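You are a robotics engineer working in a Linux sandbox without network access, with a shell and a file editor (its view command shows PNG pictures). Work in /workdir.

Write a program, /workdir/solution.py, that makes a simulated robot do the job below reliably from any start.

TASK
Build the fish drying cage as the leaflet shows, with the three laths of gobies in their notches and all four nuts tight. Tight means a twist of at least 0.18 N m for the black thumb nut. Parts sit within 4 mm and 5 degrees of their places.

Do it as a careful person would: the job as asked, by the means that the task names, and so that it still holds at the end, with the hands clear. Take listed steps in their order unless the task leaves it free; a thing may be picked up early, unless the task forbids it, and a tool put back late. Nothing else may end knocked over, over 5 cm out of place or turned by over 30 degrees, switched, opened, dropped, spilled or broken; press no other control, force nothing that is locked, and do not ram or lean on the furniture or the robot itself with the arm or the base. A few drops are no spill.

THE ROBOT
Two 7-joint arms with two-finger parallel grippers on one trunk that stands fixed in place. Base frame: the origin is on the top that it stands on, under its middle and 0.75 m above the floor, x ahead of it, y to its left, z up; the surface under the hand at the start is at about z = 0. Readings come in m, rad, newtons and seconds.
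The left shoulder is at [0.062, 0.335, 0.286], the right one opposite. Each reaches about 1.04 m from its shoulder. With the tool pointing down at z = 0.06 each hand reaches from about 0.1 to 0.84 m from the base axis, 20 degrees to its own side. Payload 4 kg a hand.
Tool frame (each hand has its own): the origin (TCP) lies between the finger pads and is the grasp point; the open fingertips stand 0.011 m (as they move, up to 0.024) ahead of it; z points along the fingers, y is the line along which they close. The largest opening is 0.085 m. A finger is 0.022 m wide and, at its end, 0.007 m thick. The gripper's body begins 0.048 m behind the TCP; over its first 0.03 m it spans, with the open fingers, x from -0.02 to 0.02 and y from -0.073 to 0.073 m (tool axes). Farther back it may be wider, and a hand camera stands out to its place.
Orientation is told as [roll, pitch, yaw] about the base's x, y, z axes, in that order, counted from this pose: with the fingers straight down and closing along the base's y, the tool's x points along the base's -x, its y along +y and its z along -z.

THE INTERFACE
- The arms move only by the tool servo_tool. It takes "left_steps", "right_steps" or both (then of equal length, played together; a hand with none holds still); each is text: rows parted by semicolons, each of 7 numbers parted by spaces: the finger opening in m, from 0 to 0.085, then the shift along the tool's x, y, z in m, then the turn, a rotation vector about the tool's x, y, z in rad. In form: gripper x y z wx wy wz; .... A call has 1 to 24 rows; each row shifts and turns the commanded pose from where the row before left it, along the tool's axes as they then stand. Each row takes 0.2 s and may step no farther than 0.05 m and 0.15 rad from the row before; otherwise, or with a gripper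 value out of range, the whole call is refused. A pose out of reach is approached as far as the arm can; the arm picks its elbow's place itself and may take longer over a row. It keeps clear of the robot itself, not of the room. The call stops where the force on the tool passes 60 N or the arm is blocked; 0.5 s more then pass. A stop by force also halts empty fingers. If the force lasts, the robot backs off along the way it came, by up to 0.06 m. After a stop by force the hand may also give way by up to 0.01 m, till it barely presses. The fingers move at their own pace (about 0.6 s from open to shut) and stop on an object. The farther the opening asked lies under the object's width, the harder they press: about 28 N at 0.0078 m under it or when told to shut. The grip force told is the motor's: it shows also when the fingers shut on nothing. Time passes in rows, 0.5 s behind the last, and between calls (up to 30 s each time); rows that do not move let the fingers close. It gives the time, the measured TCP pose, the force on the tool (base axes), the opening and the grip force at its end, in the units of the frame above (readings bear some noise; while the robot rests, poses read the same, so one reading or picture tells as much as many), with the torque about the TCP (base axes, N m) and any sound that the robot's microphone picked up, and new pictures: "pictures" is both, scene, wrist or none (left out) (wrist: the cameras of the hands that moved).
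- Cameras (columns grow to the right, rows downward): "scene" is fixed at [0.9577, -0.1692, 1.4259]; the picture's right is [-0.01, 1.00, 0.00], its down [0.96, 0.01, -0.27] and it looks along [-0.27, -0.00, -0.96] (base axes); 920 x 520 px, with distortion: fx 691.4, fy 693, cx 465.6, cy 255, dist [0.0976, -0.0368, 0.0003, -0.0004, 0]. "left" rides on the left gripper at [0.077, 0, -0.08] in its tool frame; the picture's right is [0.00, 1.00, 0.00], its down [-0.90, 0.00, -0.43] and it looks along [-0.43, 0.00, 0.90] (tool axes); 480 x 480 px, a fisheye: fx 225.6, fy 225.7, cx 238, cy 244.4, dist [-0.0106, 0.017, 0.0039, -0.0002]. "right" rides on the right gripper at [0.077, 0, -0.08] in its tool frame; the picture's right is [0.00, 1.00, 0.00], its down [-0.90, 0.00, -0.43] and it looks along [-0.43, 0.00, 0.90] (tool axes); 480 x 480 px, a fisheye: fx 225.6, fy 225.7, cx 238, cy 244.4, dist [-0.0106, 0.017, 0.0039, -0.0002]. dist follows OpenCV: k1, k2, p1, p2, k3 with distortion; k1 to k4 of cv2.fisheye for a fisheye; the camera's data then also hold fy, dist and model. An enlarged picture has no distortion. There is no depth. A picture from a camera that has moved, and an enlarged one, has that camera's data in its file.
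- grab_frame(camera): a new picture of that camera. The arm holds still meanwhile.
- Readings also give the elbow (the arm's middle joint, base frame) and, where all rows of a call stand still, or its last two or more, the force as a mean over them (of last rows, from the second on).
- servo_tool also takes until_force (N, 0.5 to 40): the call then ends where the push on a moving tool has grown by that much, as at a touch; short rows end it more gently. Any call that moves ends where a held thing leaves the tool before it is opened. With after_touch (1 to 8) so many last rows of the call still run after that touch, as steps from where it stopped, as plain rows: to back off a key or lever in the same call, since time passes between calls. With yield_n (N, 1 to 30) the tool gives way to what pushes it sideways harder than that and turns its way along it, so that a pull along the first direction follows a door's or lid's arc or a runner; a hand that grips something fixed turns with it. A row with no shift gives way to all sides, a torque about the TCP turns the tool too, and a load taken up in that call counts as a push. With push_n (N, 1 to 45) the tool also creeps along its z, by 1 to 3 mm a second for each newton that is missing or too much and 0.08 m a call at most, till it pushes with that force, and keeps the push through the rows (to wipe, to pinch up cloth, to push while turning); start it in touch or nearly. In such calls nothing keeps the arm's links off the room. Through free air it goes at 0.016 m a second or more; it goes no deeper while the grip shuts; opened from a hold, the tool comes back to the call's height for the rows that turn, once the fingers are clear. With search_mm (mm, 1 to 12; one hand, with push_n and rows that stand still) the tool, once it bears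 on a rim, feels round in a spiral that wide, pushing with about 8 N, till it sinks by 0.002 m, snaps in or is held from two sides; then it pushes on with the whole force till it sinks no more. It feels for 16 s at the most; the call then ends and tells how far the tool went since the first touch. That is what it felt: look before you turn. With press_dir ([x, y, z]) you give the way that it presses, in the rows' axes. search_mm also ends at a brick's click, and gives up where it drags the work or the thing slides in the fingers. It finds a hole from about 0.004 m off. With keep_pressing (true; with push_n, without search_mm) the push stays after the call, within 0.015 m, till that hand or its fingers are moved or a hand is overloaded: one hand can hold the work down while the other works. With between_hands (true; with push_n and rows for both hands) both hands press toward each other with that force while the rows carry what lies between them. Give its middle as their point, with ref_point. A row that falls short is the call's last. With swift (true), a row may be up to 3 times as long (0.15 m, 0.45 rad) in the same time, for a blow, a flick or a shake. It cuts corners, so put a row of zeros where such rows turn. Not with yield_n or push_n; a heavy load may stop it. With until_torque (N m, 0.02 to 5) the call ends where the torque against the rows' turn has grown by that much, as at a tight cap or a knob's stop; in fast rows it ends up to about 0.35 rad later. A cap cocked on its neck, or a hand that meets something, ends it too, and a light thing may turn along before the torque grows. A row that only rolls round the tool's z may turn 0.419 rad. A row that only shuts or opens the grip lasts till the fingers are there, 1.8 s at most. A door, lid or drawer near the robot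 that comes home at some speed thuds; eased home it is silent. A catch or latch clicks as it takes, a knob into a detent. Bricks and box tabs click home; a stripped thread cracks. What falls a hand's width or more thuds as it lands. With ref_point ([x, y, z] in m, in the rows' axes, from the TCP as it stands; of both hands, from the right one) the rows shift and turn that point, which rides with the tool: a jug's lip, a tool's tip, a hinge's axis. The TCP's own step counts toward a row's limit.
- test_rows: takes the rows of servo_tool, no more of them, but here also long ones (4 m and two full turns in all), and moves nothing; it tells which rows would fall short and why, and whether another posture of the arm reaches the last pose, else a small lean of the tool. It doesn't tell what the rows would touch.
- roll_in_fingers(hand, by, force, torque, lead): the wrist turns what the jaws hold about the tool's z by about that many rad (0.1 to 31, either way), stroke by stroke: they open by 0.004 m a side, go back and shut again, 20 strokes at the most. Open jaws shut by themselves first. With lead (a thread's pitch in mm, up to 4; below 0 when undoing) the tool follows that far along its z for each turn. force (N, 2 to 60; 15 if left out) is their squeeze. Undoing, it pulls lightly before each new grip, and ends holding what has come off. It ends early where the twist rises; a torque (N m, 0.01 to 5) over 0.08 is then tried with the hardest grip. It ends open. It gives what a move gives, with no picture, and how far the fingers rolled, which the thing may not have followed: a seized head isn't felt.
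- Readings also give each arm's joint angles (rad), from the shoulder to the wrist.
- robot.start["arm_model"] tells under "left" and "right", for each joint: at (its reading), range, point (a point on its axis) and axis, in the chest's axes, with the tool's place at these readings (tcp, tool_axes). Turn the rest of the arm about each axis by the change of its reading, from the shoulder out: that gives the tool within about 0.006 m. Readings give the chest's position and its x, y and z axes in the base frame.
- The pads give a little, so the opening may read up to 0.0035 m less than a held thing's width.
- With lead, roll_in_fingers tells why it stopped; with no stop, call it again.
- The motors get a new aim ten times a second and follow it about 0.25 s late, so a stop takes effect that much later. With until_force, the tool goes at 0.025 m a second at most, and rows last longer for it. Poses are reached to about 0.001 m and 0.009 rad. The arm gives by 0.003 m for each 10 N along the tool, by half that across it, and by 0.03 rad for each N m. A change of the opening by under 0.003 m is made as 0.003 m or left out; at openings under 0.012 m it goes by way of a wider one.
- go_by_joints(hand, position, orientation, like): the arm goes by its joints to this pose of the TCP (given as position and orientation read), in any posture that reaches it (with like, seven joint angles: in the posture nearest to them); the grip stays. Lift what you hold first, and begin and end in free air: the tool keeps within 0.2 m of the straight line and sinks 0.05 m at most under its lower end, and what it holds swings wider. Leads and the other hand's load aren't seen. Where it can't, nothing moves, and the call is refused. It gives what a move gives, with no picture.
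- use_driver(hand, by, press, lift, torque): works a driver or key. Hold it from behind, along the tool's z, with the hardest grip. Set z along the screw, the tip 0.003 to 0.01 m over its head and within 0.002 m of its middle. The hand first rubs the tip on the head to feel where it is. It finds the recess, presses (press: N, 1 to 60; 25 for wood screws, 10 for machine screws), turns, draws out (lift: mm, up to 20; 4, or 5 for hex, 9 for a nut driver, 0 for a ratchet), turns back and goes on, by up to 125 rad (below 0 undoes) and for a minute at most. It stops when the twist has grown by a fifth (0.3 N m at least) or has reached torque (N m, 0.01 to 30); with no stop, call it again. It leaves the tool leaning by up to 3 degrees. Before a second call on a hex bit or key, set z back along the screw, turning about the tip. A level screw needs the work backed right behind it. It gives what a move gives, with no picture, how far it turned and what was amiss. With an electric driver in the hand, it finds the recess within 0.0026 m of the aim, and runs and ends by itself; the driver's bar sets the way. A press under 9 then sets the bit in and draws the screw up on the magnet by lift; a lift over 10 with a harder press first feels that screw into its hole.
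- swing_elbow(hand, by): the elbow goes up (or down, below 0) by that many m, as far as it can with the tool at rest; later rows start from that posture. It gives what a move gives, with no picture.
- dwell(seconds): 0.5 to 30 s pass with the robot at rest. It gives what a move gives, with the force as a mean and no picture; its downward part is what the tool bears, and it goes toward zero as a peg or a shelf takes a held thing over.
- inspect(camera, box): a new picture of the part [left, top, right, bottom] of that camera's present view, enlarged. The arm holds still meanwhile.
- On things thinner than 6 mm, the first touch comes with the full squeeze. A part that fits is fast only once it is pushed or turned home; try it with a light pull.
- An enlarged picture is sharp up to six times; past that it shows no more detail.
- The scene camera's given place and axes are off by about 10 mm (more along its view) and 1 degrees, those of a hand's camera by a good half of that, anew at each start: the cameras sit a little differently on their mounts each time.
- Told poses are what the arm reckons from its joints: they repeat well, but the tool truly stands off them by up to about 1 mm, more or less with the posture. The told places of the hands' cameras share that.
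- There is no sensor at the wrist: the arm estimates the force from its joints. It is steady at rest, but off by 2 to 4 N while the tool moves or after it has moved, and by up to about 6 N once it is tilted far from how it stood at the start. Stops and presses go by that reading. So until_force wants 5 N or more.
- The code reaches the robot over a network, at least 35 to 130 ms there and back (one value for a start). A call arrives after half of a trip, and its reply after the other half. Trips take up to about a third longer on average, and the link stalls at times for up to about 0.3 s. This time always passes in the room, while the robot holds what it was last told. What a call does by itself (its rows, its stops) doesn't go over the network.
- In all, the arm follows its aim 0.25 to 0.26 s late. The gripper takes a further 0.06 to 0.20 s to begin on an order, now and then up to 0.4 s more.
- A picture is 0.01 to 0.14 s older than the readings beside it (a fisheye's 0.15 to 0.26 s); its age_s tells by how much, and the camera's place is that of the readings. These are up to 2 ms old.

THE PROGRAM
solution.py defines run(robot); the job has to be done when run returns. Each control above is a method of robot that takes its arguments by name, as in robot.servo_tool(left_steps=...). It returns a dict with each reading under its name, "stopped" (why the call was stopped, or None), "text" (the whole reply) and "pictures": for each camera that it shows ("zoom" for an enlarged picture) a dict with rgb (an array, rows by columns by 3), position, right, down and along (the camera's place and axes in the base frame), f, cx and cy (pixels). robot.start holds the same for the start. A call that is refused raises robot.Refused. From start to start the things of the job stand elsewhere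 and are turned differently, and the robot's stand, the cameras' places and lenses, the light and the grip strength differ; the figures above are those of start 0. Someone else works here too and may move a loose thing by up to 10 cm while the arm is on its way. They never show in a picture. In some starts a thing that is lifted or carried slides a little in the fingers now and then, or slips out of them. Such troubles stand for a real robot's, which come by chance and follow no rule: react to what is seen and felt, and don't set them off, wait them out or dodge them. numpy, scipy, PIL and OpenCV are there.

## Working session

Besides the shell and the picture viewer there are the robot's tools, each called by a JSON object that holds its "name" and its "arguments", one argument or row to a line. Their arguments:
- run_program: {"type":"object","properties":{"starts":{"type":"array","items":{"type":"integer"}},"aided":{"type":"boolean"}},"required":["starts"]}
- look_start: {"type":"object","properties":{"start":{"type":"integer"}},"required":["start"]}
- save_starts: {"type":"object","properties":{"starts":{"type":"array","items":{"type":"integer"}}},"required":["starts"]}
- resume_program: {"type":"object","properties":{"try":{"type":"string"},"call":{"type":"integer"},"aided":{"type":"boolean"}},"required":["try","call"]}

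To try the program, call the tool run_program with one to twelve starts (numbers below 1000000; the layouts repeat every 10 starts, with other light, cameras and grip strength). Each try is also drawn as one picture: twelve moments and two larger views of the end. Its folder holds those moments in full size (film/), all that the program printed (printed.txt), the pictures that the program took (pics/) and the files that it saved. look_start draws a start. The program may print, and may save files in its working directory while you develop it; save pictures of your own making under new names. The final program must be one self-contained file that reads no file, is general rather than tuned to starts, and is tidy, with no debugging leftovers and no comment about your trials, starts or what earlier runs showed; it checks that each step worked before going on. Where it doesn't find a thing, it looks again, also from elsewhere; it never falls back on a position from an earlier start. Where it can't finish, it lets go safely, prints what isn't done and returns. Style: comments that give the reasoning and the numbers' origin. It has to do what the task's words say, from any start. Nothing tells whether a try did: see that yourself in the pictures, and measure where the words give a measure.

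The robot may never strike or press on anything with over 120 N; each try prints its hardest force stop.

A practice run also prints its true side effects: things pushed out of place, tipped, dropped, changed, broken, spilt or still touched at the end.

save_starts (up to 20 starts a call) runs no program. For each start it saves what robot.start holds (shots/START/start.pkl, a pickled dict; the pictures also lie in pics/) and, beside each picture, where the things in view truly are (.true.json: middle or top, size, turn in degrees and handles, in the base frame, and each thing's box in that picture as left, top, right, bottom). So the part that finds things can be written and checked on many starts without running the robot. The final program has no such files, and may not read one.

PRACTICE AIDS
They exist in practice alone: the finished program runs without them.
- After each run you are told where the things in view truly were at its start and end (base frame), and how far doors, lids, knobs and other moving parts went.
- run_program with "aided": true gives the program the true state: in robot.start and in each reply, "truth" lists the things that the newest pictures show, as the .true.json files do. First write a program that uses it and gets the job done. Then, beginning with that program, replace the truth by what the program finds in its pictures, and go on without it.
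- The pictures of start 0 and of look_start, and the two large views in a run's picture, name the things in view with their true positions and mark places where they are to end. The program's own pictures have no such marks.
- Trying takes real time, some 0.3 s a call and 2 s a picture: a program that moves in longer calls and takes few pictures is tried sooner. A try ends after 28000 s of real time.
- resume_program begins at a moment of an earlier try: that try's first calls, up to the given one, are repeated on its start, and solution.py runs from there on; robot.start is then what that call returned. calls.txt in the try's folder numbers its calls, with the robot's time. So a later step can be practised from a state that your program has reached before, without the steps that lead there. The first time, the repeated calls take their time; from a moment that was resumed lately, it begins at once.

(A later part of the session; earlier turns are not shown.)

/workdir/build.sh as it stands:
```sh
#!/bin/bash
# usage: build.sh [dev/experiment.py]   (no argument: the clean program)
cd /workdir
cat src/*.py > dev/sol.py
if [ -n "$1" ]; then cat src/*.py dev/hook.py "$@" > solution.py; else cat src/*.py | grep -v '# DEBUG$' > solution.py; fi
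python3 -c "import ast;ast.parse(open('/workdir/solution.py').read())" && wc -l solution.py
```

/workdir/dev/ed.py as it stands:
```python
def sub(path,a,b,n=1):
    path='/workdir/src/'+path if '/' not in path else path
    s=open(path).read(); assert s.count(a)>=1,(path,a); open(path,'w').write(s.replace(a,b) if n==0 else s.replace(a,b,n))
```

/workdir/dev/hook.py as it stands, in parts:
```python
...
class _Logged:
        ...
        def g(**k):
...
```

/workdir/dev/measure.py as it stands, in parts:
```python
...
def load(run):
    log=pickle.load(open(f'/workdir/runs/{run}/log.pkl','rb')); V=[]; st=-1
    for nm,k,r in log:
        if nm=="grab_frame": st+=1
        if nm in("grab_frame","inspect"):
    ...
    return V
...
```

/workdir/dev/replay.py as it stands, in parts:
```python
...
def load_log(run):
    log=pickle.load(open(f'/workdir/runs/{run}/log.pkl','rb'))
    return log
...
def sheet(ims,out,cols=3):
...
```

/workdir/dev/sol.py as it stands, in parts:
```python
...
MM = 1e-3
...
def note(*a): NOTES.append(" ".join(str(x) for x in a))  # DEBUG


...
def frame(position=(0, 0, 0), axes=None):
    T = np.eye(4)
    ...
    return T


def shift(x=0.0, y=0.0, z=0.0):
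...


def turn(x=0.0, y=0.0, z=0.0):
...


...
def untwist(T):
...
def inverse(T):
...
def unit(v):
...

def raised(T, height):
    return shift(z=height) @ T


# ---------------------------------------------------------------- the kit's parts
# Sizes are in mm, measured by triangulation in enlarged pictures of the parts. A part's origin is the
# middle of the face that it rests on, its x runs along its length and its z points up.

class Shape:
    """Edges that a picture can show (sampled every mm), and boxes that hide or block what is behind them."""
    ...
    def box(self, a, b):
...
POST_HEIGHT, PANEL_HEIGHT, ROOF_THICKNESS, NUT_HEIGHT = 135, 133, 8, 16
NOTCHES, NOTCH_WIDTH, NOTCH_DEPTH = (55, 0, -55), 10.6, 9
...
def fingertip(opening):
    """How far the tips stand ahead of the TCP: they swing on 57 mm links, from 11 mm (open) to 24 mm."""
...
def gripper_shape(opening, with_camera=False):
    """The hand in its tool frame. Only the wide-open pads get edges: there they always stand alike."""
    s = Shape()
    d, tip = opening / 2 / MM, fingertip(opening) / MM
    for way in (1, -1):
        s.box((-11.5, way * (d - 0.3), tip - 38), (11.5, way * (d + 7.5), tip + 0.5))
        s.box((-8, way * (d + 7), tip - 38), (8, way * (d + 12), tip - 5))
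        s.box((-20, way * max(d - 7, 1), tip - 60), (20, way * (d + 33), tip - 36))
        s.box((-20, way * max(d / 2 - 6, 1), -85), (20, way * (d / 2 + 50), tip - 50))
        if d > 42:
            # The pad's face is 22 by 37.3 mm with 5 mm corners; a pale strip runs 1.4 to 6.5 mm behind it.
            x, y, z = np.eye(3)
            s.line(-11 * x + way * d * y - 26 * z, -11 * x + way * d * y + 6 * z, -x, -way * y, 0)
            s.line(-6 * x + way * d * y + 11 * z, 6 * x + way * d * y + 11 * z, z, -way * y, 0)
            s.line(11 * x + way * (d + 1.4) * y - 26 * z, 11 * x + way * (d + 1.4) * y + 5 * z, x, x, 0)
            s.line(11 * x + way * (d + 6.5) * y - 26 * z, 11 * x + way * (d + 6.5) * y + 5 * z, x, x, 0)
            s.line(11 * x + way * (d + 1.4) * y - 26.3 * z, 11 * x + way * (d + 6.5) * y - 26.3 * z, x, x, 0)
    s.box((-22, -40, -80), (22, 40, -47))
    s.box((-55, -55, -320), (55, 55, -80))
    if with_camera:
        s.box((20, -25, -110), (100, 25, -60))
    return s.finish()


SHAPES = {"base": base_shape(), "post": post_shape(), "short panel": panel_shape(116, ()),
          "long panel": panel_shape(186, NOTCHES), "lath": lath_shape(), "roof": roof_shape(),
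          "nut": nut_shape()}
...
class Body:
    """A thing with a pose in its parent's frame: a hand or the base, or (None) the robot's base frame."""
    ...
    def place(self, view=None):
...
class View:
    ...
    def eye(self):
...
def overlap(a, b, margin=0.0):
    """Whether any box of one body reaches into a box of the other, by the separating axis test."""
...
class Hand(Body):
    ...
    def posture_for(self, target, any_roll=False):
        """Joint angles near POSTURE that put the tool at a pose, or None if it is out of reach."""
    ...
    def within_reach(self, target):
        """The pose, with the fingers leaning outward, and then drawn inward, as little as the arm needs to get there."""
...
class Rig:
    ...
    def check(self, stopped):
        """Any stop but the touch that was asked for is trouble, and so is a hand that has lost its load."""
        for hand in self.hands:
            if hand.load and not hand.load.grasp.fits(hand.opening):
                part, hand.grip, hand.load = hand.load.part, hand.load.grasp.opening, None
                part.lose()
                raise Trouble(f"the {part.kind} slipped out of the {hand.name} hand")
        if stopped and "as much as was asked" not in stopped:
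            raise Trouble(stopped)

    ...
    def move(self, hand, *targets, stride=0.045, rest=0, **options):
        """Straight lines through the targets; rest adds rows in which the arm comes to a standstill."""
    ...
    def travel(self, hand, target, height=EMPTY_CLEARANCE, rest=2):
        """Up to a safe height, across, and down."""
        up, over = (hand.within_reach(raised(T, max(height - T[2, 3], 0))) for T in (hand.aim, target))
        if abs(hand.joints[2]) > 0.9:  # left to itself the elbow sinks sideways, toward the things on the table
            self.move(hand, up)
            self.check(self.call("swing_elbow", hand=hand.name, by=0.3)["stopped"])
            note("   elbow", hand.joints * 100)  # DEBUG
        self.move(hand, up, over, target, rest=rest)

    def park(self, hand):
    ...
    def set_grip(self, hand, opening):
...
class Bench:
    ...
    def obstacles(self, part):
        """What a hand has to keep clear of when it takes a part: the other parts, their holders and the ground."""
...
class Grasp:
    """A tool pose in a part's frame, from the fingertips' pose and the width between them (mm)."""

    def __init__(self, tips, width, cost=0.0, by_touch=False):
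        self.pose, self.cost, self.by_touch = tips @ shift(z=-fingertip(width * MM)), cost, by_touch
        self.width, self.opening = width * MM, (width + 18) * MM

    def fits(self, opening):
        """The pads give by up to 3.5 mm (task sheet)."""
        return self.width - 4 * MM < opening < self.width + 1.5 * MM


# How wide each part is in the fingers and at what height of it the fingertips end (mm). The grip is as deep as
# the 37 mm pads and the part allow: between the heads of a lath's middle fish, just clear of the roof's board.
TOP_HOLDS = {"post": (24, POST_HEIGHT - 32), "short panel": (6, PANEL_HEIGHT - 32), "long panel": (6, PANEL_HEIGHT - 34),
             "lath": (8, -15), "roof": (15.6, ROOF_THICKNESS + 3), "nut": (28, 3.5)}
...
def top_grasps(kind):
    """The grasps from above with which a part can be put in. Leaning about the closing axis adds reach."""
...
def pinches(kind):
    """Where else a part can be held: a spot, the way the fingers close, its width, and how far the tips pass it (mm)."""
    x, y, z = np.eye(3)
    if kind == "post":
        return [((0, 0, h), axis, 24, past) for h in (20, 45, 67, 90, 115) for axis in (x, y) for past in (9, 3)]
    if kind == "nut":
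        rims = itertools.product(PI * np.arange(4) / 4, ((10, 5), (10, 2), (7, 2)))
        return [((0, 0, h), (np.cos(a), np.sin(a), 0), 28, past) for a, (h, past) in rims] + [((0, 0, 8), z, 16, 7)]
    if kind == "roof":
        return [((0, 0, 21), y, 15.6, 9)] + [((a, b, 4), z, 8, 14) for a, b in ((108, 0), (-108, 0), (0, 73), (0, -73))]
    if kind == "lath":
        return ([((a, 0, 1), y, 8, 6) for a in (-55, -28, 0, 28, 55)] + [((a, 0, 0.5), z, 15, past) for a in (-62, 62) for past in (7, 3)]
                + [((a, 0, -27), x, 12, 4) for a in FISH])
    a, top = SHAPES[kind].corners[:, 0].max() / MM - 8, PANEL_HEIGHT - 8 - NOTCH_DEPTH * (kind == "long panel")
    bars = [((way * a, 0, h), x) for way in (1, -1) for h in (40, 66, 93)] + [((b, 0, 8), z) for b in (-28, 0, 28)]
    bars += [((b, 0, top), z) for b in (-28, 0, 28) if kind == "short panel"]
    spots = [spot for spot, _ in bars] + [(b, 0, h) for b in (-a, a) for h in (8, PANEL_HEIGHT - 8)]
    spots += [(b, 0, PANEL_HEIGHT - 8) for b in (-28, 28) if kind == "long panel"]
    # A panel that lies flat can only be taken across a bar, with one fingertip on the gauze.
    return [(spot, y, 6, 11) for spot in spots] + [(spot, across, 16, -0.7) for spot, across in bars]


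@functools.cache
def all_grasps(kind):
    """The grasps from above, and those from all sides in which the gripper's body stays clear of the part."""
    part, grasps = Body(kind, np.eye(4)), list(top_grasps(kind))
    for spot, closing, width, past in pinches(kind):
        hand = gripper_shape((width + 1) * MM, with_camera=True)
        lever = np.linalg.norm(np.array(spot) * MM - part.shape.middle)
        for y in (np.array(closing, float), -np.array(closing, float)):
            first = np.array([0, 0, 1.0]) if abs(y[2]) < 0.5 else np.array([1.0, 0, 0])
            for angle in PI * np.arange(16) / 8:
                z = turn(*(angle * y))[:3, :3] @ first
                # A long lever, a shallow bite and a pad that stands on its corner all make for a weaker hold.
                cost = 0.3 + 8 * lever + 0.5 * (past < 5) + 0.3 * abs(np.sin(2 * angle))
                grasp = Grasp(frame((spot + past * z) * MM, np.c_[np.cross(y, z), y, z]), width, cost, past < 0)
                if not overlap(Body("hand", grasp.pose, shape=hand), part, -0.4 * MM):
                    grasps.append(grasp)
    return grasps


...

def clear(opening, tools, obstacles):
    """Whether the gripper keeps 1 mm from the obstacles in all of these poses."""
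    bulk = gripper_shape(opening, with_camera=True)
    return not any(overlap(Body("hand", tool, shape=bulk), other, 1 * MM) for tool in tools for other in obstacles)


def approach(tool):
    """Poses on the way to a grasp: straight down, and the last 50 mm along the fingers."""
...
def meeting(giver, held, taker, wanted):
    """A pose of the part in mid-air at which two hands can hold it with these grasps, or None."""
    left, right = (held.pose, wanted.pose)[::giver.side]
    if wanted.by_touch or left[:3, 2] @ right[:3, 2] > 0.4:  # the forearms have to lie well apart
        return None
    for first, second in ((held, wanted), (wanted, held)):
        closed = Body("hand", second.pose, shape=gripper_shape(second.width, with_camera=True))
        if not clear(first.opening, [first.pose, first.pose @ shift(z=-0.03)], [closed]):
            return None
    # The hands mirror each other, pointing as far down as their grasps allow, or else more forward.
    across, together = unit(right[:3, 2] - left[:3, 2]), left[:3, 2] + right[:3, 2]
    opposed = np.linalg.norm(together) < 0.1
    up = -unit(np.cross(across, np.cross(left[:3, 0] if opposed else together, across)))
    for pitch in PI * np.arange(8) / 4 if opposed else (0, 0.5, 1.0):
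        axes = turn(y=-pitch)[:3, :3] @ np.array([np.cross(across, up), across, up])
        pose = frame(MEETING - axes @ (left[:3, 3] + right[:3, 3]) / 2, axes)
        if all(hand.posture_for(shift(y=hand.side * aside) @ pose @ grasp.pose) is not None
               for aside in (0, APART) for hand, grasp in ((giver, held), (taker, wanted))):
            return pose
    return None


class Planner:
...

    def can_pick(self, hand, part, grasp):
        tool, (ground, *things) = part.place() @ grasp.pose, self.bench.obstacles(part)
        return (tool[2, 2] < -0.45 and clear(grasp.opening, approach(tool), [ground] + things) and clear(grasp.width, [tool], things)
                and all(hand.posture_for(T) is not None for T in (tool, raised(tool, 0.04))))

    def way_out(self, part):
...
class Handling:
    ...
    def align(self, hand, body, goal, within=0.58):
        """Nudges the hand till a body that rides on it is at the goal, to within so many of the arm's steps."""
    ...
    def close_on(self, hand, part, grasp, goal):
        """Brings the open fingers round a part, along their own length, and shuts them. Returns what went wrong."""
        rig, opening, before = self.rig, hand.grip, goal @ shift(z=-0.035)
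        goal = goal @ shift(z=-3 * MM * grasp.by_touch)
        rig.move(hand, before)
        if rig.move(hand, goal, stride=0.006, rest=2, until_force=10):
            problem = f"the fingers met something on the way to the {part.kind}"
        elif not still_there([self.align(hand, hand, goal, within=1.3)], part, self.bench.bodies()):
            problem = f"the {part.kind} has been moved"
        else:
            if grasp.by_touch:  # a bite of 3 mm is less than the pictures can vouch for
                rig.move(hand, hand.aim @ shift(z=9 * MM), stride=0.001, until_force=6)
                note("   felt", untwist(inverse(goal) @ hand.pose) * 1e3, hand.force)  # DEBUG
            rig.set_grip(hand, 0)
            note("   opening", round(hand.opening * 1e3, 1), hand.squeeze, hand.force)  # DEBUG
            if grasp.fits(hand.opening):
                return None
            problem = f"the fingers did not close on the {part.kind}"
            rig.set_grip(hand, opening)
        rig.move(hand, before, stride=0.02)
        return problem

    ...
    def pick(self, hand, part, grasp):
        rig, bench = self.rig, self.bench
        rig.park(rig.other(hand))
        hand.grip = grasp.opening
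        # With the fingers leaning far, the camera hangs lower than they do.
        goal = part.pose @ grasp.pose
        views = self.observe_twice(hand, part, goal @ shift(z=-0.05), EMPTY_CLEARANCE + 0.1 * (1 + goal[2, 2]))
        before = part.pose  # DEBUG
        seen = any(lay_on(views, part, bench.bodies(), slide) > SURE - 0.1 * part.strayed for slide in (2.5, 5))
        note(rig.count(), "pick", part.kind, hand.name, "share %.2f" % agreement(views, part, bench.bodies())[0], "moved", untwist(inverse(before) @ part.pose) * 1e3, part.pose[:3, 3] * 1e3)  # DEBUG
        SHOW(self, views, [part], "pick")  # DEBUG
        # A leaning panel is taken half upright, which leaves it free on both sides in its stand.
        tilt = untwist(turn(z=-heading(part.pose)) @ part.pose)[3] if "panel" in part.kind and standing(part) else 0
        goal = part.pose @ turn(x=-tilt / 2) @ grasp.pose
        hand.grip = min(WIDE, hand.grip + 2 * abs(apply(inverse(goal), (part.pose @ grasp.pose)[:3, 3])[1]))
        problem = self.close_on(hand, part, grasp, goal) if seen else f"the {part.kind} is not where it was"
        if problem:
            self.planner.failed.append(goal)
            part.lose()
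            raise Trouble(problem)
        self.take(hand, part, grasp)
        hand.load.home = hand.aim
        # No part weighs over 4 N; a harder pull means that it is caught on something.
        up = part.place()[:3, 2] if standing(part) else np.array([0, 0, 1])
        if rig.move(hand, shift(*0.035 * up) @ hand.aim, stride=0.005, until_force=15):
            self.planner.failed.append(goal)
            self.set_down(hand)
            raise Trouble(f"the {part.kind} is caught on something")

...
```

{"name": "resume_program", "arguments": {
  "try": "023_start104",
  "call": 349
}}

```text
start 104: the program ran to its end; ended at 460 s after 29 calls; force stops 0; side effects: none; picture: runs/028_start104/film.png
truly, at the start (base frame, m): grooved post middle [0.608, -0.28, 0.076], turned 90.0 degrees; grooved post middle [0.608, -0.21, 0.076], turned 180.0 degrees; grooved post middle [0.608, -0.14, 0.076], turned 90.0 degrees; grooved post middle [0.608, -0.07, 0.076], turned 180.0 degrees; long gauze panel middle [0.423, -0.465, 0.074], turned 90.0 degrees; long gauze panel middle [0.498, -0.465, 0.074], turned 90.0 degrees; short gauze panel middle [0.572, -0.445, 0.075], turned 90.0 degrees; short gauze panel middle [0.647, -0.445, 0.075], turned 90.0 degrees; lath of gobies middle [0.675, 0.11, 0.07], turned 180.0 degrees; lath of gobies middle [0.63, 0.11, 0.07], turned 180.0 degrees; lath of gobies middle [0.585, 0.11, 0.07], turned 180.0 degrees; cage roof middle [0.46, 0.11, 0.025], turned 90.0 degrees; black thumb nut middle [0.67, -0.28, 0.016], turned 90.0 degrees; black thumb nut middle [0.67, -0.21, 0.016], turned 90.0 degrees; black thumb nut middle [0.67, -0.14, 0.016], turned 90.0 degrees; black thumb nut middle [0.67,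 -0.07, 0.016], turned 90.0 degrees
truly, at the end (base frame, m): grooved post middle [0.538, -0.075, 0.096], turned 180.0 degrees; grooved post middle [0.408, -0.275, 0.096], turned 0.0 degrees; grooved post middle [0.408, -0.075, 0.096], turned -90.0 degrees; long gauze panel middle [0.428, -0.465, 0.074], turned 90.0 degrees; long gauze panel middle [0.503, -0.465, 0.074], turned 90.0 degrees; short gauze panel middle [0.472, -0.275, 0.095], turned 180.0 degrees; short gauze panel middle [0.551, -0.167, 0.034], turned -151.0 degrees; lath of gobies middle [0.675, 0.11, 0.07], turned 180.0 degrees; lath of gobies middle [0.63, 0.11, 0.07], turned 180.0 degrees; lath of gobies middle [0.585, 0.11, 0.07], turned 180.0 degrees; cage roof middle [0.46, 0.11, 0.025], turned 90.0 degrees; black thumb nut middle [0.67, -0.28, 0.016], turned 90.0 degrees; black thumb nut middle [0.67, -0.21, 0.016], turned 90.0 degrees; black thumb nut middle [0.67, -0.14, 0.016], turned 90.0 degrees; black thumb nut middle [0.67, -0.07, 0.016], turned 90.0 degrees; fish board middle [0.535, -0.175, 0.058], turned 90.0 degrees
down 1.0 [ 0.3  1.4  0.7 79.7 -3.   4.8] aim z 1.4 [ 0.5 -0.3  4.1] op 23.4 sq 0.0
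grip 20.5 [ 1.   0.5  0.5 83.6 -3.1  3.9] aim z 1.4 [-0.1  1.2  4.2] op 20.6 sq 0.8
grip 17.4 [ 0.2  1.2  0.4 86.5 -3.2  2.9] aim z 1.4 [-0.4  0.9  3.1] op 17.5 sq 0.2
grip 14.3 [ 0.8  0.7 -1.2 82.4 -0.3  1.6] aim z 1.4 [0.5 1.  6.5] op 11.9 sq 3.4
held [ 0.6  1.1 -1.5 84.   1.4 -1. ] aim z 1.4 [0.5 1.  6.5] op 11.9 sq 3.4
    panel in tips [  0.3   2.    1.8  28.   19.3 -24.7] 0.86
<run_path>.Trouble: stopped in row 4 (right hand): the held thing left the tool; the commanded pose is now the measured one
real s 36 cpu 3 {'dwell': 1, 'servo_tool': 23, 'swing_elbow': 1, 'grab_frame': 4, 'inspect': 5} calls 30
```

```bash
cd /workdir/dev && cat outs.py; python3 outs.py 2>&1 | tail -40 | cut -c1-200
```

```text
import sys; sys.path.insert(0,'/workdir/dev')
from replay import *
for run in sys.argv[1:]:
    log=load_log(run)
    for i,(n,k,r) in enumerate(log):
        if 'left the tool' in (r.get('stopped') or ''):
            h='left' if 'left hand' in r['stopped'] or 'left_steps' in k else 'right'
            p0=np.array([x[2] for x in log[:i] if h+'_position' in x[2]][-1][h+'_position'])*1e3; p=np.array(r[h+'_position'])*1e3
            print(run,i,h,'from',p0.round(),'to',p.round(),r['stopped'][:18], 'rows',len(k[h+'_steps'].split(';')), [l for l in r['text'].split('\n') if 'sound' in l.lower() or 'heard' in l.lower()])
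            shown=set()
            for j in range(i,min(i+25,len(log))):
                for x in log[j][2].get('truth') or []:
                    if any(w in x['name'] for w in('lath','long','roof','nut')) and abs(x.get('tilt',0))>3:
                        key=(x['name'],tuple(np.round(np.array(x['centre'])*200)))
                        if key not in shown: shown.add(key); print('    ',j,x['name'],(np.array(x['centre'])*1e3).round(),x.get('yaw'),x.get('tilt'))
```

```bash
cd /workdir/dev && python3 outs.py $(ls ../runs | grep -E '^0(0[5-9]|1[0-9]|20)_' | while read r; do [ -f ../runs/$r/log.pkl ] && echo $r; done) 2>&1 | grep -v "^   " | cut -c1-170; ls ../runs | grep -E '^0(0[5-9]|1[0-9]|20)_' | wc -l; cd ..; grep -H "slipped out" runs/0{0,1,20}*/notes.txt | cut -c1-120
```

```text
010_start1 122 left from [609.  -8. 170.] to [571.  17. 338.] stopped in row 8 ( rows 21 ['heard: thud']
014_start24 307 right from [630. 104. 169.] to [629. 104. 323.] stopped in row 5 ( rows 24 ['heard: thud']
014_start28 286 left from [586. 111. 169.] to [524. -15. 328.] stopped in row 12  rows 23 ['heard: thud']
015_start31 331 right from [ 502. -265.  138.] to [ 504. -265.  173.] stopped in row 4 ( rows 4 []
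015_start32 613 left from [670. 129.  70.] to [670. 129. 154.] stopped in row 3 ( rows 15 []
016_start40 127 right from [585. 110. 135.] to [584. 110. 155.] stopped in row 5 ( rows 8 []
016_start41 304 left from [460. 311.  45.] to [460. 310.  74.] stopped in row 7 ( rows 8 []
016_start46 110 right from [ 500. -280.  450.] to [ 423. -265.  340.] stopped in row 16  rows 22 ['heard: thud']
016_start49 202 right from [ 424. -465.  138.] to [ 425. -465.  173.] stopped in row 9 ( rows 9 []
016_start52 160 left from [585. 311. 134.] to [585. 311. 170.] stopped in row 9 ( rows 9 []
017_start63 434 right from [629. 105. 135.] to [629. 105. 162.] stopped in row 7 ( rows 9 []
017_start64 390 left from [586. 110. 170.] to [ 474. -122.  257.] stopped in row 20  rows 23 ['heard: thud']
018_start81 501 right from [ 419. -581.  400.] to [ 477. -315.  381.] stopped in row 8 ( rows 19 ['heard: thud']
019_start90 524 right from [ 504. -465.  172.] to [ 510. -408.  340.] stopped in row 11  rows 24 ['heard: thud']
019_start90 729 right from [ 550. -506.   66.] to [ 550. -506.   65.] stopped in row 1 ( rows 1 []
019_start99 452 right from [ 475. -176.  169.] to [ 471. -177.  342.] stopped in row 6 ( rows 13 []
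020_start52 293 left from [418. 580. 330.] to [418. 580. 330.] stopped in row 1 ( rows 1 []
020_start90 501 left from [674. 115. 125.] to [674. 115. 161.] stopped in row 9 ( rows 9 []
020_start99 661 right from [ 669. -279.   72.] to [543. -84. 259.] stopped in row 12  rows 15 ['heard: thud']
103
runs/015_start31/notes.txt:    raise Trouble(f"the {hand.load.part.kind} slipped out of the {hand.name} hand")
runs/015_start31/notes.txt:<run_path>.Trouble: the long panel slipped out of the right hand
runs/015_start32/notes.txt:    raise Trouble(f"the {hand.load.part.kind} slipped out of the {hand.name} hand")
runs/015_start32/notes.txt:<run_path>.Trouble: the nut slipped out of the left hand
runs/016_start40/notes.txt:FAILED lath the lath slipped out of the right hand
runs/016_start41/notes.txt:FAILED roof the roof slipped out of the left hand
runs/016_start46/notes.txt:    raise Trouble(f"the {part.kind} slipped out of the {hand.name} hand")
runs/016_start46/notes.txt:<run_path>.Trouble: the long panel slipped out of the right hand
runs/016_start49/notes.txt:FAILED long panel the long panel slipped out of the right hand
runs/016_start52/notes.txt:FAILED lath the lath slipped out of the left hand
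runs/017_start63/notes.txt:SETBACK #434 the lath slipped out of the right hand
runs/017_start64/notes.txt:SETBACK #390 the lath slipped out of the left hand
runs/018_start81/notes.txt:SETBACK #501 the long panel slipped out of the right hand
runs/019_start90/notes.txt:SETBACK #524 the long panel slipped out of the right hand
runs/019_start99/notes.txt:SETBACK #452 the long panel slipped out of the right hand
runs/020_start52/notes.txt:SETBACK #292 the short panel slipped out of the right hand
runs/020_start90/notes.txt:SETBACK #501 the lath slipped out of the left hand
runs/020_start99/notes.txt:SETBACK #661 the nut slipped out of the right hand
```

```bash
cd /workdir && (echo 'RUN, CALL, TILT, DEEP, OPEN, GRIPS = "023_start104", 349, 0.1, 3.0, 24, (19,15.3)'; cat dev/exp_flat.py) > /tmp/e.py; ./build.sh /tmp/e.py
```

```text
2420 solution.py
```

{"name": "resume_program", "arguments": {
  "try": "023_start104",
  "call": 349
}}

```text
start 104: the program ran to its end; ended at 474 s after 41 calls; force stops 0; side effects: cage panel4 is still touched; picture: runs/029_start104/film.png
truly, at the start (base frame, m): grooved post middle [0.608, -0.28, 0.076], turned 90.0 degrees; grooved post middle [0.608, -0.21, 0.076], turned 180.0 degrees; grooved post middle [0.608, -0.14, 0.076], turned 90.0 degrees; grooved post middle [0.608, -0.07, 0.076], turned 180.0 degrees; long gauze panel middle [0.423, -0.465, 0.074], turned 90.0 degrees; long gauze panel middle [0.498, -0.465, 0.074], turned 90.0 degrees; short gauze panel middle [0.572, -0.445, 0.075], turned 90.0 degrees; short gauze panel middle [0.647, -0.445, 0.075], turned 90.0 degrees; lath of gobies middle [0.675, 0.11, 0.07], turned 180.0 degrees; lath of gobies middle [0.63, 0.11, 0.07],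 turned 180.0 degrees; lath of gobies middle [0.585, 0.11, 0.07], turned 180.0 degrees; cage roof middle [0.46, 0.11, 0.025], turned 90.0 degrees; black thumb nut middle [0.67, -0.28, 0.016], turned 90.0 degrees; black thumb nut middle [0.67, -0.21, 0.016], turned 90.0 degrees; black thumb nut middle [0.67, -0.14, 0.016], turned 90.0 degrees; black thumb nut middle [0.67, -0.07, 0.016], turned 90.0 degrees
truly, at the end (base frame, m): grooved post middle [0.538, -0.275, 0.096], turned 90.0 degrees; grooved post middle [0.538, -0.075, 0.096], turned 180.0 degrees; grooved post middle [0.408, -0.275, 0.096], turned 0.0 degrees; grooved post middle [0.408, -0.075, 0.096], turned -90.0 degrees; long gauze panel middle [0.428, -0.465, 0.074], turned 90.0 degrees; long gauze panel middle [0.503, -0.465, 0.074], turned 90.0 degrees; short gauze panel middle [0.472, -0.275, 0.095], turned 180.0 degrees; short gauze panel middle [0.553, -0.165, 0.27], turned -153.0 degrees; lath of gobies middle [0.675, 0.11, 0.07], turned 180.0 degrees; lath of gobies middle [0.63, 0.11, 0.07], turned 180.0 degrees; lath of gobies middle [0.585, 0.11, 0.07], turned 180.0 degrees; cage roof middle [0.46, 0.11, 0.025], turned 90.0 degrees; black thumb nut middle [0.67, -0.28, 0.016], turned 90.0 degrees; black thumb nut middle [0.67, -0.21, 0.016], turned 90.0 degrees; black thumb nut middle [0.67, -0.14, 0.016], turned 90.0 degrees; black thumb nut middle [0.67, -0.07, 0.016], turned 90.0 degrees
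down 1.0 [ 0.6  2.6  1.  98.2 -0.2 -0.5] aim z 3.9 [ 0.  -1.2  6.4] op 23.4 sq 0.7
grip 19 [  1.1   0.5   1.  102.9   1.5  -2.7] aim z 3.9 [-0.1 -0.4  6.5] op 18.9 sq 2.0
grip 15.3 [  1.1   2.4   0.1 103.9   4.5  -3.1] aim z 3.9 [ 0.4 -0.2  7.1] op 16.1 sq 6.5
held [  0.7   2.5   0.1 104.2   4.5  -4.8] aim z 3.9 [ 0.4 -0.2  7.1] op 16.1 sq 6.5
    panel in tips [ -0.3  -0.1  -0.5  10.7 -45.6   9.2] 0.64
lifted [ -4.7  -0.4 -35.6 103.4   1.9  -4.1] aim z -35.7 [-0.2  0.1 -0.4] op 16.1 sq 7.2
    panel in tips [  0.    0.1   0.1   0.  -23.5   4.3] 0.64
waited [ -4.7  -0.4 -35.6 103.4   1.9  -4. ] aim z -35.7 [-0.2  0.  -0.4] op 16.1 sq 6.8
    panel in tips [  0.2   0.1  -0.1   8.  -20.7   3.9] 0.68
high [ -28.7  -13.4 -233.5  103.8   -1.7   -2.5] aim z -233.7 [ 1.   1.2 -0.8] op 16.1 sq 7.0
    panel in tips [  0.2   0.    0.    4.4 -24.7   5.6] 0.68
shaken x [ -29.   -13.6 -233.6  102.     1.3   -0.1] aim z -233.7 [-0.6  0.7  0.1] op 16.1 sq 6.5
    panel in tips [  0.3   0.   -0.1   4.1 -22.    4.9] 0.70
shaken y [ -28.5  -13.6 -233.9  103.3   -2.3    4.1] aim z -233.7 [0.4 0.7 0. ] op 16.1 sq 6.5
    panel in tips [ -0.1   0.    0.2  -4.8 -32.6   5.4] 0.71
SystemError: done
real s 54 cpu 3 {'dwell': 6, 'servo_tool': 27, 'swing_elbow': 1, 'grab_frame': 11, 'inspect': 8} calls 42
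```

```bash
cd /workdir && grep -n "drag\|SETBACK\|felt\|call 2[4-6]" runs/023_start105/notes.txt | cut -c1-330 | head -16; cd dev; python3 - <<'EOF'
from replay import *
log=load_log('023_start105')
for i in range(246,264):
    n,k,r=log[i]
    if 'refused' in r: print(i,n,'refused',r['refused'][:100]); continue
    if 'left_position' in r:
        h='left' if 'left_steps' in k or k.get('hand')=='left' else 'right'
        print(i,n,h,np.round(r[h+'_position'],3),np.round(r[h+'_orientation'],2),np.round(r[h+'_joint angles'],2),len(k.get(h+'_steps','').split(';')))
print(log[0][2]['arm_model']['left']['range'])
EOF
```

```text
77:SETBACK #105 forced drop of the post
139:#250 drag ('right', array([515.1, -17.7,  64.8]), array([ 0.5, -0.5, -0.8]), array([555.1, -17.7,  64.8]))
140:   call 252 servo_tool STOP stopped in row 21 (right hand): touch | t: 363.9
141:   felt [ 2.9 -0.2  0.   2.9 -1.7  2.8] [-0.4 -0.2  4.5]
142:   dragged [ 5.6 -3.8  4.1  2.9 -0.   3.9] [ 0.1 -0.1  6.2]
143:SETBACK #254 no hand can bring a post to its place
145:SETBACK #257 a pose is out of reach
147:SETBACK #260 a pose is out of reach
149:SETBACK #263 a pose is out of reach
161:#312 drag ('left', array([528.5, -18.5,  53.6]), array([ 0.5, -0.5, -0.8]), array([568.5, -18.5,  53.6]))
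163:   felt [-0.6  2.4  0.1  5.  -1.3  1.6] [-1.7 -1.   1.2]
164:   dragged [-0.9  1.   1.3 12.   0.3  0.3] [-3.  -0.6  5.8]
165:SETBACK #318 no hand can bring a post to its place
178:#371 drag ('right', array([580.5, -36.4,  56.3]), array([-0.5,  0.5, -0.8]), array([620.5, -36.4,  56.3]))
179:SETBACK #372 a pose is out of reach
191:#422 drag ('right', array([580.7, -36.3,  56.2]), array([-0.5,  0.5, -0.8]), array([620.7, -36.3,  56.2]))
247 servo_tool right [ 0.538 -0.075  0.25 ] [0.   0.   3.14] [ 0.41  0.61 -0.15  1.21  0.09  1.34 -0.55] 8
251 servo_tool right [0.494 0.005 0.104] [ 0.54 -0.47 -1.71] [ 0.9   0.9  -0.21  1.41  0.9   1.25  0.03] 24
252 servo_tool right [ 0.515 -0.015  0.063] [ 0.54 -0.47 -1.71] [ 0.86  0.96 -0.18  1.44  0.94  1.15  0.  ] 22
253 servo_tool right [ 0.554 -0.015  0.057] [ 0.54 -0.47 -1.71] [ 0.82  1.01 -0.17  1.35  0.94  1.15  0.08] 12
254 servo_tool right [0.536 0.003 0.087] [ 0.54 -0.47 -1.71] [ 0.86  0.96 -0.18  1.33  0.91  1.22  0.1 ] 4
255 servo_tool left [0.42 0.58 0.33] [ 0.    0.   -3.14] [-0.42  0.31  0.26  1.42 -0.08  1.42  0.69] 1
256 servo_tool right [0.536 0.003 0.328] [ 0.54 -0.47 -1.71] [ 0.85  0.71 -0.22  1.    0.81  1.63  0.5 ] 7
257 servo_tool right [ 0.536 -0.01   0.317] [ 0.44 -0.38 -2.31] [0.94 1.   0.64 0.4  0.   2.05 0.42] 24
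258 servo_tool left [0.42 0.58 0.33] [0.   0.   3.14] [-0.42  0.31  0.26  1.42 -0.08  1.42  0.69] 1
259 servo_tool right [ 0.537 -0.011  0.329] [ 0.46 -0.29 -2.32] [0.99 0.91 0.65 0.56 0.02 1.91 0.38] 1
260 servo_tool right [ 0.536 -0.015  0.325] [ 0.43 -0.26 -2.52] [0.89 0.96 0.56 0.41 0.   2.05 0.18] 24
261 servo_tool left [0.42 0.58 0.33] [0.   0.   3.14] [-0.42  0.31  0.26  1.42 -0.08  1.42  0.69] 1
262 servo_tool right [ 0.536 -0.015  0.33 ] [ 0.42 -0.16 -2.52] [0.96 0.85 0.58 0.62 0.02 1.86 0.13] 1
263 servo_tool right [ 0.537 -0.025  0.32 ] [ 0.35 -0.12 -2.94] [ 0.76  0.93  0.28  0.42  0.07  2.05 -0.31] 24
[[-3.05433, 3.05433], [-2.19911, 2.19911], [-3.05433, 3.05433], [0.03491, 2.53073], [-3.05433, 3.05433], [-2.04204, 2.04204], [-3.05433, 3.05433]]
```

```bash
cd /workdir/dev && cat ed.py && cat t18.py && cp -r ../src /tmp/src_before_024 && python3 - <<'EOF'
from ed import sub
# ---- D: gripper body
sub('20_shapes.py','''    s.box((-55, -55, -320), (55, 55, -80))
''','''    # The gripper's body and the wrist are round; their radii are read off the other hand's pictures.
    for radius, front, back in ((40, -80, -150), (48, -150, -230), (60, -230, -320)):
        for x, y in ((1, 0.5), (0.87, 0.87), (0.5, 1)):
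            s.box((-x * radius, -y * radius, back), (x * radius, y * radius, front))
''')
# ---- A, F: grasps
sub('70_plan.py','''    """A tool pose in a part's frame, from the fingertips' pose and the width between them (mm)."""

    def __init__(self, tips, width, cost=0.0, by_touch=False):
        self.pose, self.cost, self.by_touch = tips @ shift(z=-fingertip(width * MM)), cost, by_touch
        self.width, self.opening = width * MM, (width + 18) * MM

    def fits(self, opening):
        """The pads give by up to 3.5 mm (task sheet)."""
        return self.width - 4 * MM < opening < self.width + 1.5 * MM
''','''    """A tool pose in a part's frame, from the fingertips' pose and the width between them (mm).

    The fingers open wider than that by slack, and are then asked to go to shut. A shallow grasp has them
    stand on what lies under them.
    """

    def __init__(self, tips, width, cost=0.0, slack=18, shut=0, shallow=False):
        self.pose, self.cost, self.shallow = tips @ shift(z=-fingertip(width * MM)), cost, shallow
        self.width, self.opening, self.shut = width * MM, (width + slack) * MM, shut * MM

    def holds(self, hand):
        """The pads give by up to 3.5 mm (task sheet); idle fingers read up to 2 N."""
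        return self.width - 4 * MM < hand.opening < self.width + 1.5 * MM and hand.squeeze > 3.5
''')
sub('70_plan.py','''    a, top = SHAPES[kind].corners[:, 0].max() / MM - 8, PANEL_HEIGHT - 8 - NOTCH_DEPTH * (kind == "long panel")
    bars = [((way * a, 0, h), x) for way in (1, -1) for h in (40, 66, 93)] + [((b, 0, 8), z) for b in (-28, 0, 28)]
    bars += [((b, 0, top), z) for b in (-28, 0, 28) if kind == "short panel"]
    spots = [spot for spot, _ in bars] + [(b, 0, h) for b in (-a, a) for h in (8, PANEL_HEIGHT - 8)]
    spots += [(b, 0, PANEL_HEIGHT - 8) for b in (-28, 28) if kind == "long panel"]
    # A panel that lies flat can only be taken across a bar, with one fingertip on the gauze.
    return [(spot, y, 6, 11) for spot in spots] + [(spot, across, 16, -0.7) for spot, across in bars]
''','''    a, top = SHAPES[kind].corners[:, 0].max() / MM - 8, PANEL_HEIGHT - 8
    spots = [*itertools.product((a, -a), (8, 40, 66, 93, top)), *itertools.product((-28, 28), (8, top)), (0, 8)]
    return [((b, 0, h), y, 6, 11) for b, h in spots + [(0, top)] * (kind == "short panel")]


def flat_grasps(kind):
    """A panel that lies flat offers nothing but edges to the fingertips."""
    a, x, grasps = SHAPES[kind].corners[:, 0].max() / MM, np.eye(3)[0], []
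    bars = [((way * (a - 8), 0, h), way * x) for way in (1, -1) for h in (40, 66, 93)] + [((b, 0, 8), (0, 0, -1)) for b in (-28, 28)]
    bars += [((b, 0, PANEL_HEIGHT - 8), (0, 0, 1)) for b in (-28, 28) if kind == "short panel"]
    walls = [a] + [notch + way * NOTCH_WIDTH / 2 for notch in NOTCHES for way in (1, -1)] + [-a]
    for z, side in itertools.product((np.array([0, 1, 0]), np.array([0, -1, 0])), (1, -1)):
        def tips(spot, y):
            return frame(np.array(spot) * MM, np.c_[np.cross(y, z), y, z])

        # The pads' corners fit into the notches, and take the tooth between two of them 4 mm deep.
        for right, left in zip(walls[::2], walls[1::2]) if kind == "long panel" else ():
            spot = ((right + left) / 2, 0, PANEL_HEIGHT - NOTCH_DEPTH + 12.5)
            grasps.append(Grasp(tips(spot + 1.2 * z, side * x), right - left, 1 + 0.01 * abs(spot[0]), slack=2.6, shallow=True))
        # Across a bar, the gauze leaves the inner fingertip a bite of 1.2 mm only. So the outer one goes lower, and
        # the fingers stop 0.7 mm under the bar's width, at about 7 N: a harder squeeze would pop it out.
        for spot, outward in bars:
            tilt = shift(y=-side * 8 * MM) @ turn(x=side * 0.1) @ shift(y=side * 8 * MM)
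            grasps.append(Grasp(tips(spot - 1.8 * z, side * np.array(outward)) @ tilt, 16, 4, slack=8, shut=15.3, shallow=True))
    return grasps
''')
sub('70_plan.py','''    part, grasps = Body(kind, np.eye(4)), list(top_grasps(kind))
    for spot, closing, width, past in pinches(kind):
        hand = gripper_shape((width + 1) * MM, with_camera=True)
''','''    part, grasps = Body(kind, np.eye(4)), top_grasps(kind) + (flat_grasps(kind) if "panel" in kind else [])
    for spot, closing, width, past in pinches(kind):
''')
sub('70_plan.py','''                grasp = Grasp(frame((spot + past * z) * MM, np.c_[np.cross(y, z), y, z]), width, cost, past < 0)
                if not overlap(Body("hand", grasp.pose, shape=hand), part, -0.4 * MM):
                    grasps.append(grasp)
''','''                tips = frame((spot + past * z) * MM, np.c_[np.cross(y, z), y, z])
                # The fingers open less, and then need better aim, only where they would meet the part itself.
                for grasp in (Grasp(tips, width, cost), Grasp(tips, width, cost + 1, slack=SNUG)):
                    if all(clear(opening, [grasp.pose], [part], -0.4 * MM) for opening in ((width + 1) * MM, grasp.opening)):
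                        grasps.append(grasp)
                        break
''')
sub('70_plan.py','''def clear(opening, tools, obstacles):
    """Whether the gripper keeps 1 mm from the obstacles in all of these poses."""
    bulk = gripper_shape(opening, with_camera=True)
    return not any(overlap(Body("hand", tool, shape=bulk), other, 1 * MM) for tool in tools for other in obstacles)


''','')
sub('70_plan.py','''# How wide each part is in the fingers''','''def clear(opening, tools, obstacles, margin=1 * MM):
    """Whether the gripper keeps clear of the obstacles in all of these poses."""
    bulk = gripper_shape(opening, with_camera=True)
    return not any(overlap(Body("hand", tool, shape=bulk), other, margin) for tool in tools for other in obstacles)


SNUG = 7  # the slack in a tight spot (mm): part and fingers are each placed to about 1.5 mm
# How wide each part is in the fingers''')
sub('70_plan.py','''if wanted.by_touch or''','''if wanted.shallow or''')
sub('70_plan.py','''    def can_pick(self, hand, part, grasp):
        tool, (ground, *things) = part.place() @ grasp.pose, self.bench.obstacles(part)
        return (tool[2, 2] < -0.45 and clear(grasp.opening, approach(tool), [ground] + things) and clear(grasp.width, [tool], things)
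                and all(hand.posture_for(T) is not None for T in (tool, raised(tool, 0.04))))
''','''    def opening_for(self, part, grasp):
        """How far the fingers can be open on their way to a grasp; None if there is no room for them."""
        tool, (ground, *things) = part.place() @ grasp.pose, self.bench.obstacles(part)
        if tool[2, 2] < -0.45 and clear(grasp.width, [tool], things):
            for opening in (grasp.opening, min(grasp.opening, grasp.width + SNUG * MM)):
                if clear(opening, approach(tool), [ground] + things):
                    return opening
        return None

    def can_pick(self, hand, part, grasp):
        tool = part.place() @ grasp.pose
        return self.opening_for(part, grasp) and all(hand.posture_for(T) is not None for T in (tool, raised(tool, 0.04)))
''')
sub('50_arms.py','''            if hand.load and not hand.load.grasp.fits(hand.opening):''','''            if hand.load and not hand.load.grasp.holds(hand):''')
sub('75_hands.py','''        goal = goal @ shift(z=-3 * MM * grasp.by_touch)
''','''        goal = goal @ shift(z=-4 * MM * grasp.shallow)
''')
sub('75_hands.py','''[self.align(hand, hand, goal, within=1.3)]''','''[self.align(hand, hand, goal, within=0.7 if grasp.shallow else 1.3)]''')
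sub('75_hands.py','''            if grasp.by_touch:  # a bite of 3 mm is less than the pictures can vouch for
                rig.move(hand, hand.aim @ shift(z=9 * MM), stride=0.001, until_force=6)
''','''            if grasp.shallow:  # 4 mm too far, which the arm's give turns into a push of about 7 N
                rig.move(hand, hand.aim @ shift(z=8 * MM), stride=0.002, rest=2)
''')
sub('75_hands.py','''            rig.set_grip(hand, 0)
            note("   opening", round(hand.opening * 1e3, 1), hand.squeeze, hand.force)  # DEBUG
            if grasp.fits(hand.opening):''','''            rig.set_grip(hand, grasp.shut)
            note("   opening", round(hand.opening * 1e3, 1), hand.squeeze, hand.force)  # DEBUG
            if grasp.holds(hand):''')
sub('75_hands.py','''        hand.grip = grasp.opening
        # With the fingers leaning far''','''        hand.grip = self.planner.opening_for(part, grasp)
        # With the fingers leaning far''')
# ---- B
sub('10_head.py','''def raised(T, height):
    return shift(z=height) @ T
''','''def raised(T, height):
    return shift(z=height) @ T


def straightened(tool):
    """The pose with the fingers turned straight down by the shortest way."""
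    lean = unit(np.cross(tool[:3, 2], (0, 0, -1))) * np.arccos(np.clip(-tool[2, 2], -1, 1))
    return frame(tool[:3, 3], turn(*lean)[:3, :3] @ tool[:3, :3])
''')
sub('50_arms.py','''        self.move(hand, up, over, target, rest=rest)
''','''        # Empty fingers that lean far are set straight for a large turn, in which they might lean out of reach.
        turning = not hand.load and np.linalg.norm(untwist(inverse(up) @ over)[3:]) > 0.6
        straight = [hand.within_reach(straightened(T)) for T in (up, over) if turning and T[2, 2] > -0.88]
        self.move(hand, up, *straight, over, target, rest=rest)
''')
EOF
cd /workdir; cat src/*.py dev/hook.py > dev/sol.py; grep -n "by_touch\|\.fits(" src/*.py; grep -h "== state.*fill" runs/023_start1{04,05,06,08,09,10,15}/notes.txt | wc -l; for s in 105 109 110; do grep -B12 "no hand can" runs/023_start$s/notes.txt | grep "== state.*fill" | sed "s/^/$s /"; done
```

```text
def sub(path,a,b,n=1):
    path='/workdir/src/'+path if '/' not in path else path
    s=open(path).read(); assert s.count(a)>=1,(path,a); open(path,'w').write(s.replace(a,b) if n==0 else s.replace(a,b,n))
from lab import *
import collections,time
S=module("/workdir/dev/sol.py"); np.set_printoptions(precision=0,suppress=True,linewidth=200)
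for a in sys.argv[1].split(','):
    run,n=a.split(':'); job,V=job_at(S,run if '_' in run else '023_start'+run,int(n)); b=job.bench; P=job.planner
    for part in [p for p in b.parts if p.strayed and p.parent is None]:
        C=collections.Counter(); ok=[]; obs=b.obstacles(part)
        for g in S.all_grasps(part.kind):
            tool=part.place()@g.pose
            if tool[2,2]>=-0.45: C['steep']+=1; continue
            bulk=S.gripper_shape(g.opening,with_camera=True); over=tool@S.shift(z=-0.05)
            hit={o.kind for o in obs if S.overlap(S.Body('hand',tool,shape=bulk),o,1e-3)}
            if hit: C['at:'+'+'.join(sorted(hit))]+=1; continue
            if not S.clear(g.opening,[tool@S.shift(z=-0.025),over]+[S.raised(over,h) for h in (.04,.08,.12)],obs): C['way']+=1; continue
            h=[h.name for h in job.rig.hands if P.can_pick(h,part,g)]; C['ok' if h else 'reach']+=1
            if not h: print('      reach',tool[:3,3]*1e3,tool[:3,2]*100,tool[:3,0]*100,[(h.posture_for(tool,True) is not None) for h in job.rig.hands])
            if h: ok.append((h,S.untwist(g.pose)*(1e3,1e3,1e3,57,57,57),g.width*1e3))
        print(a,part.kind,len(S.all_grasps(part.kind)),dict(C)); [print('    ',*o) for o in ok[:4]]
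        seats=[s for s in job.seats(part.kind) if not s.plan]; t=time.time(); legs,plan=P.route_from_rest(part,seats)
        print('  route',[(h.name,S.untwist(g.pose)*(1e3,1e3,1e3,57,57,57),g.width*1e3) for h,g in legs],'%.0fs'%(time.time()-t))
89
105 == state 250 t 351.2 fill
105 == state 312 t 469.3 fill
109 == state 241 t 355.3 fill
109 == state 290 t 453.4 fill
109 == state 344 t 558.5 fill
109 == state 396 t 659.2 fill
109 == state 448 t 764.4 fill
109 == state 502 t 874.6 fill
109 == state 554 t 983.0 fill
110 == state 683 t 933.6 fill
110 == state 733 t 1043.7 fill
110 == state 785 t 1153.8 fill
110 == state 835 t 1258.3 fill
110 == state 887 t 1364.5 fill
110 == state 937 t 1471.5 fill
```

```bash
cd /workdir/dev && python3 - <<'EOF'
from ed import sub
sub('75_hands.py','''hand.grip = self.planner.opening_for(part, grasp)
''','''hand.grip = self.planner.opening_for(part, grasp) or grasp.opening
''')
EOF
cd /workdir; cat src/*.py dev/hook.py > dev/sol.py; cd dev; python3 t18.py 105:250,105:312,109:241,110:683,104:349,106:430,108:330,115:410 2>&1 | grep -v "^     " | cut -c1-260
```

```text
105:250 post 324 {'steep': 196, 'at:holder+lath+room': 4, 'at:holder+lath+roof+room': 31, 'at:holder+roof+room': 4, 'at:base+post+room': 52, 'at:base+holder+post+room': 2, 'at:holder+room': 6, 'at:roof+room': 19, 'at:lath+roof+room': 2, 'at:base+room': 8}
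  route [] 0s
105:312 post 324 {'steep': 256, 'at:base+post+room': 2, 'at:holder+lath': 6, 'at:holder+room': 3, 'at:room': 2, 'at:base+post': 8, 'at:holder': 1, 'at:base+post+roof+room': 10, 'at:base+post+roof': 16, 'at:base+holder+lath+roof+room': 2, 'at:base+holder+lath':
  route [] 0s
109:241 post 324 {'steep': 256, 'at:long panel+room': 2, 'at:long panel+short panel': 19, 'at:holder+long panel+room+short panel': 1, 'at:holder+room+short panel': 4, 'at:long panel+room+short panel': 8, 'at:long panel': 5, 'at:holder+short panel': 1, 'at:shor
  route [] 0s
110:683 lath 194 {'steep': 154, 'at:holder+nut+room': 16, 'at:base+holder+lath+long panel+post+short panel': 1, 'at:base+holder+long panel+post': 1, 'at:holder': 19, 'at:holder+lath+long panel': 1, 'at:holder+long panel': 2}
  route [] 0s
104:349 short panel 178 {'steep': 158, 'at:base+post+short panel': 3, 'at:post': 2, 'ok': 6, 'at:holder': 3, 'at:base+post': 5, 'at:base+holder+post': 1}
  route [('right', array([ 52.,  25.,  93.,  65., -72.,  65.]), 16.0), ('left', array([ -0.,   0., 125.,   0., 179.,   0.]), 6.0)] 0s
106:430 long panel 180 {'steep': 156, 'ok': 21, 'at:post+short panel': 2, 'reach': 1}
  route [('right', array([ 87., -25.,  40., -65., -72., -65.]), 16.0), ('left', array([   0.,   -0.,  123., -179.,    0.,    0.]), 6.0)] 1s
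108:330 short panel 178 {'steep': 158, 'at:post': 5, 'ok': 8, 'at:holder': 2, 'at:base+post': 5}
  route [('right', array([ -28.,   25.,    6.,   -0.,  120., -133.]), 16.0), ('left', array([ -0.,   0., 125.,   0., 179.,   0.]), 6.0)] 1s
115:410 short panel 178 {'steep': 158, 'ok': 10, 'at:long panel': 8, 'at:holder': 2}
  route [('right', array([-52.,  25.,  93.,  65.,  72., -65.]), 16.0), ('left', array([ 63.,   0.,  66.,  -0., -90.,  -0.]), 6.0), ('right', array([ -0.,   0., 125.,   0., 179.,   0.]), 6.0)] 5s
```

```bash
cd /workdir/dev && python3 - <<'EOF'
from ed import sub
sub('70_plan.py','''@ tilt, 16, 4, slack=8''','''@ tilt, 16, 6, slack=8''')
EOF
cd /workdir; cat src/*.py dev/hook.py > dev/sol.py; grep "drag" runs/023_start109/notes.txt | head -2;  grep "drag" runs/023_start110/notes.txt | head -2; cd dev; python3 - <<'EOF'
from replay import *
ims=[]
for run,a,b in (('023_start105',215,233),('023_start109',205,225),('023_start110',648,667)):
    log=load_log(run); got=[]
    for i in range(a,b):
        n,k,r=log[i]
        if n=='grab_frame': got.append(list(r['pictures'].values())[0]['rgb'])
    got=[g if g.ndim==3 else cv2.imdecode(g,1) for g in got]
    ims+= [got[0],got[2],got[-1]]
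sheet(ims,'/tmp/a.png',3)
EOF
```

```text
#241 drag None
#290 drag None
#683 drag None
#733 drag None
```

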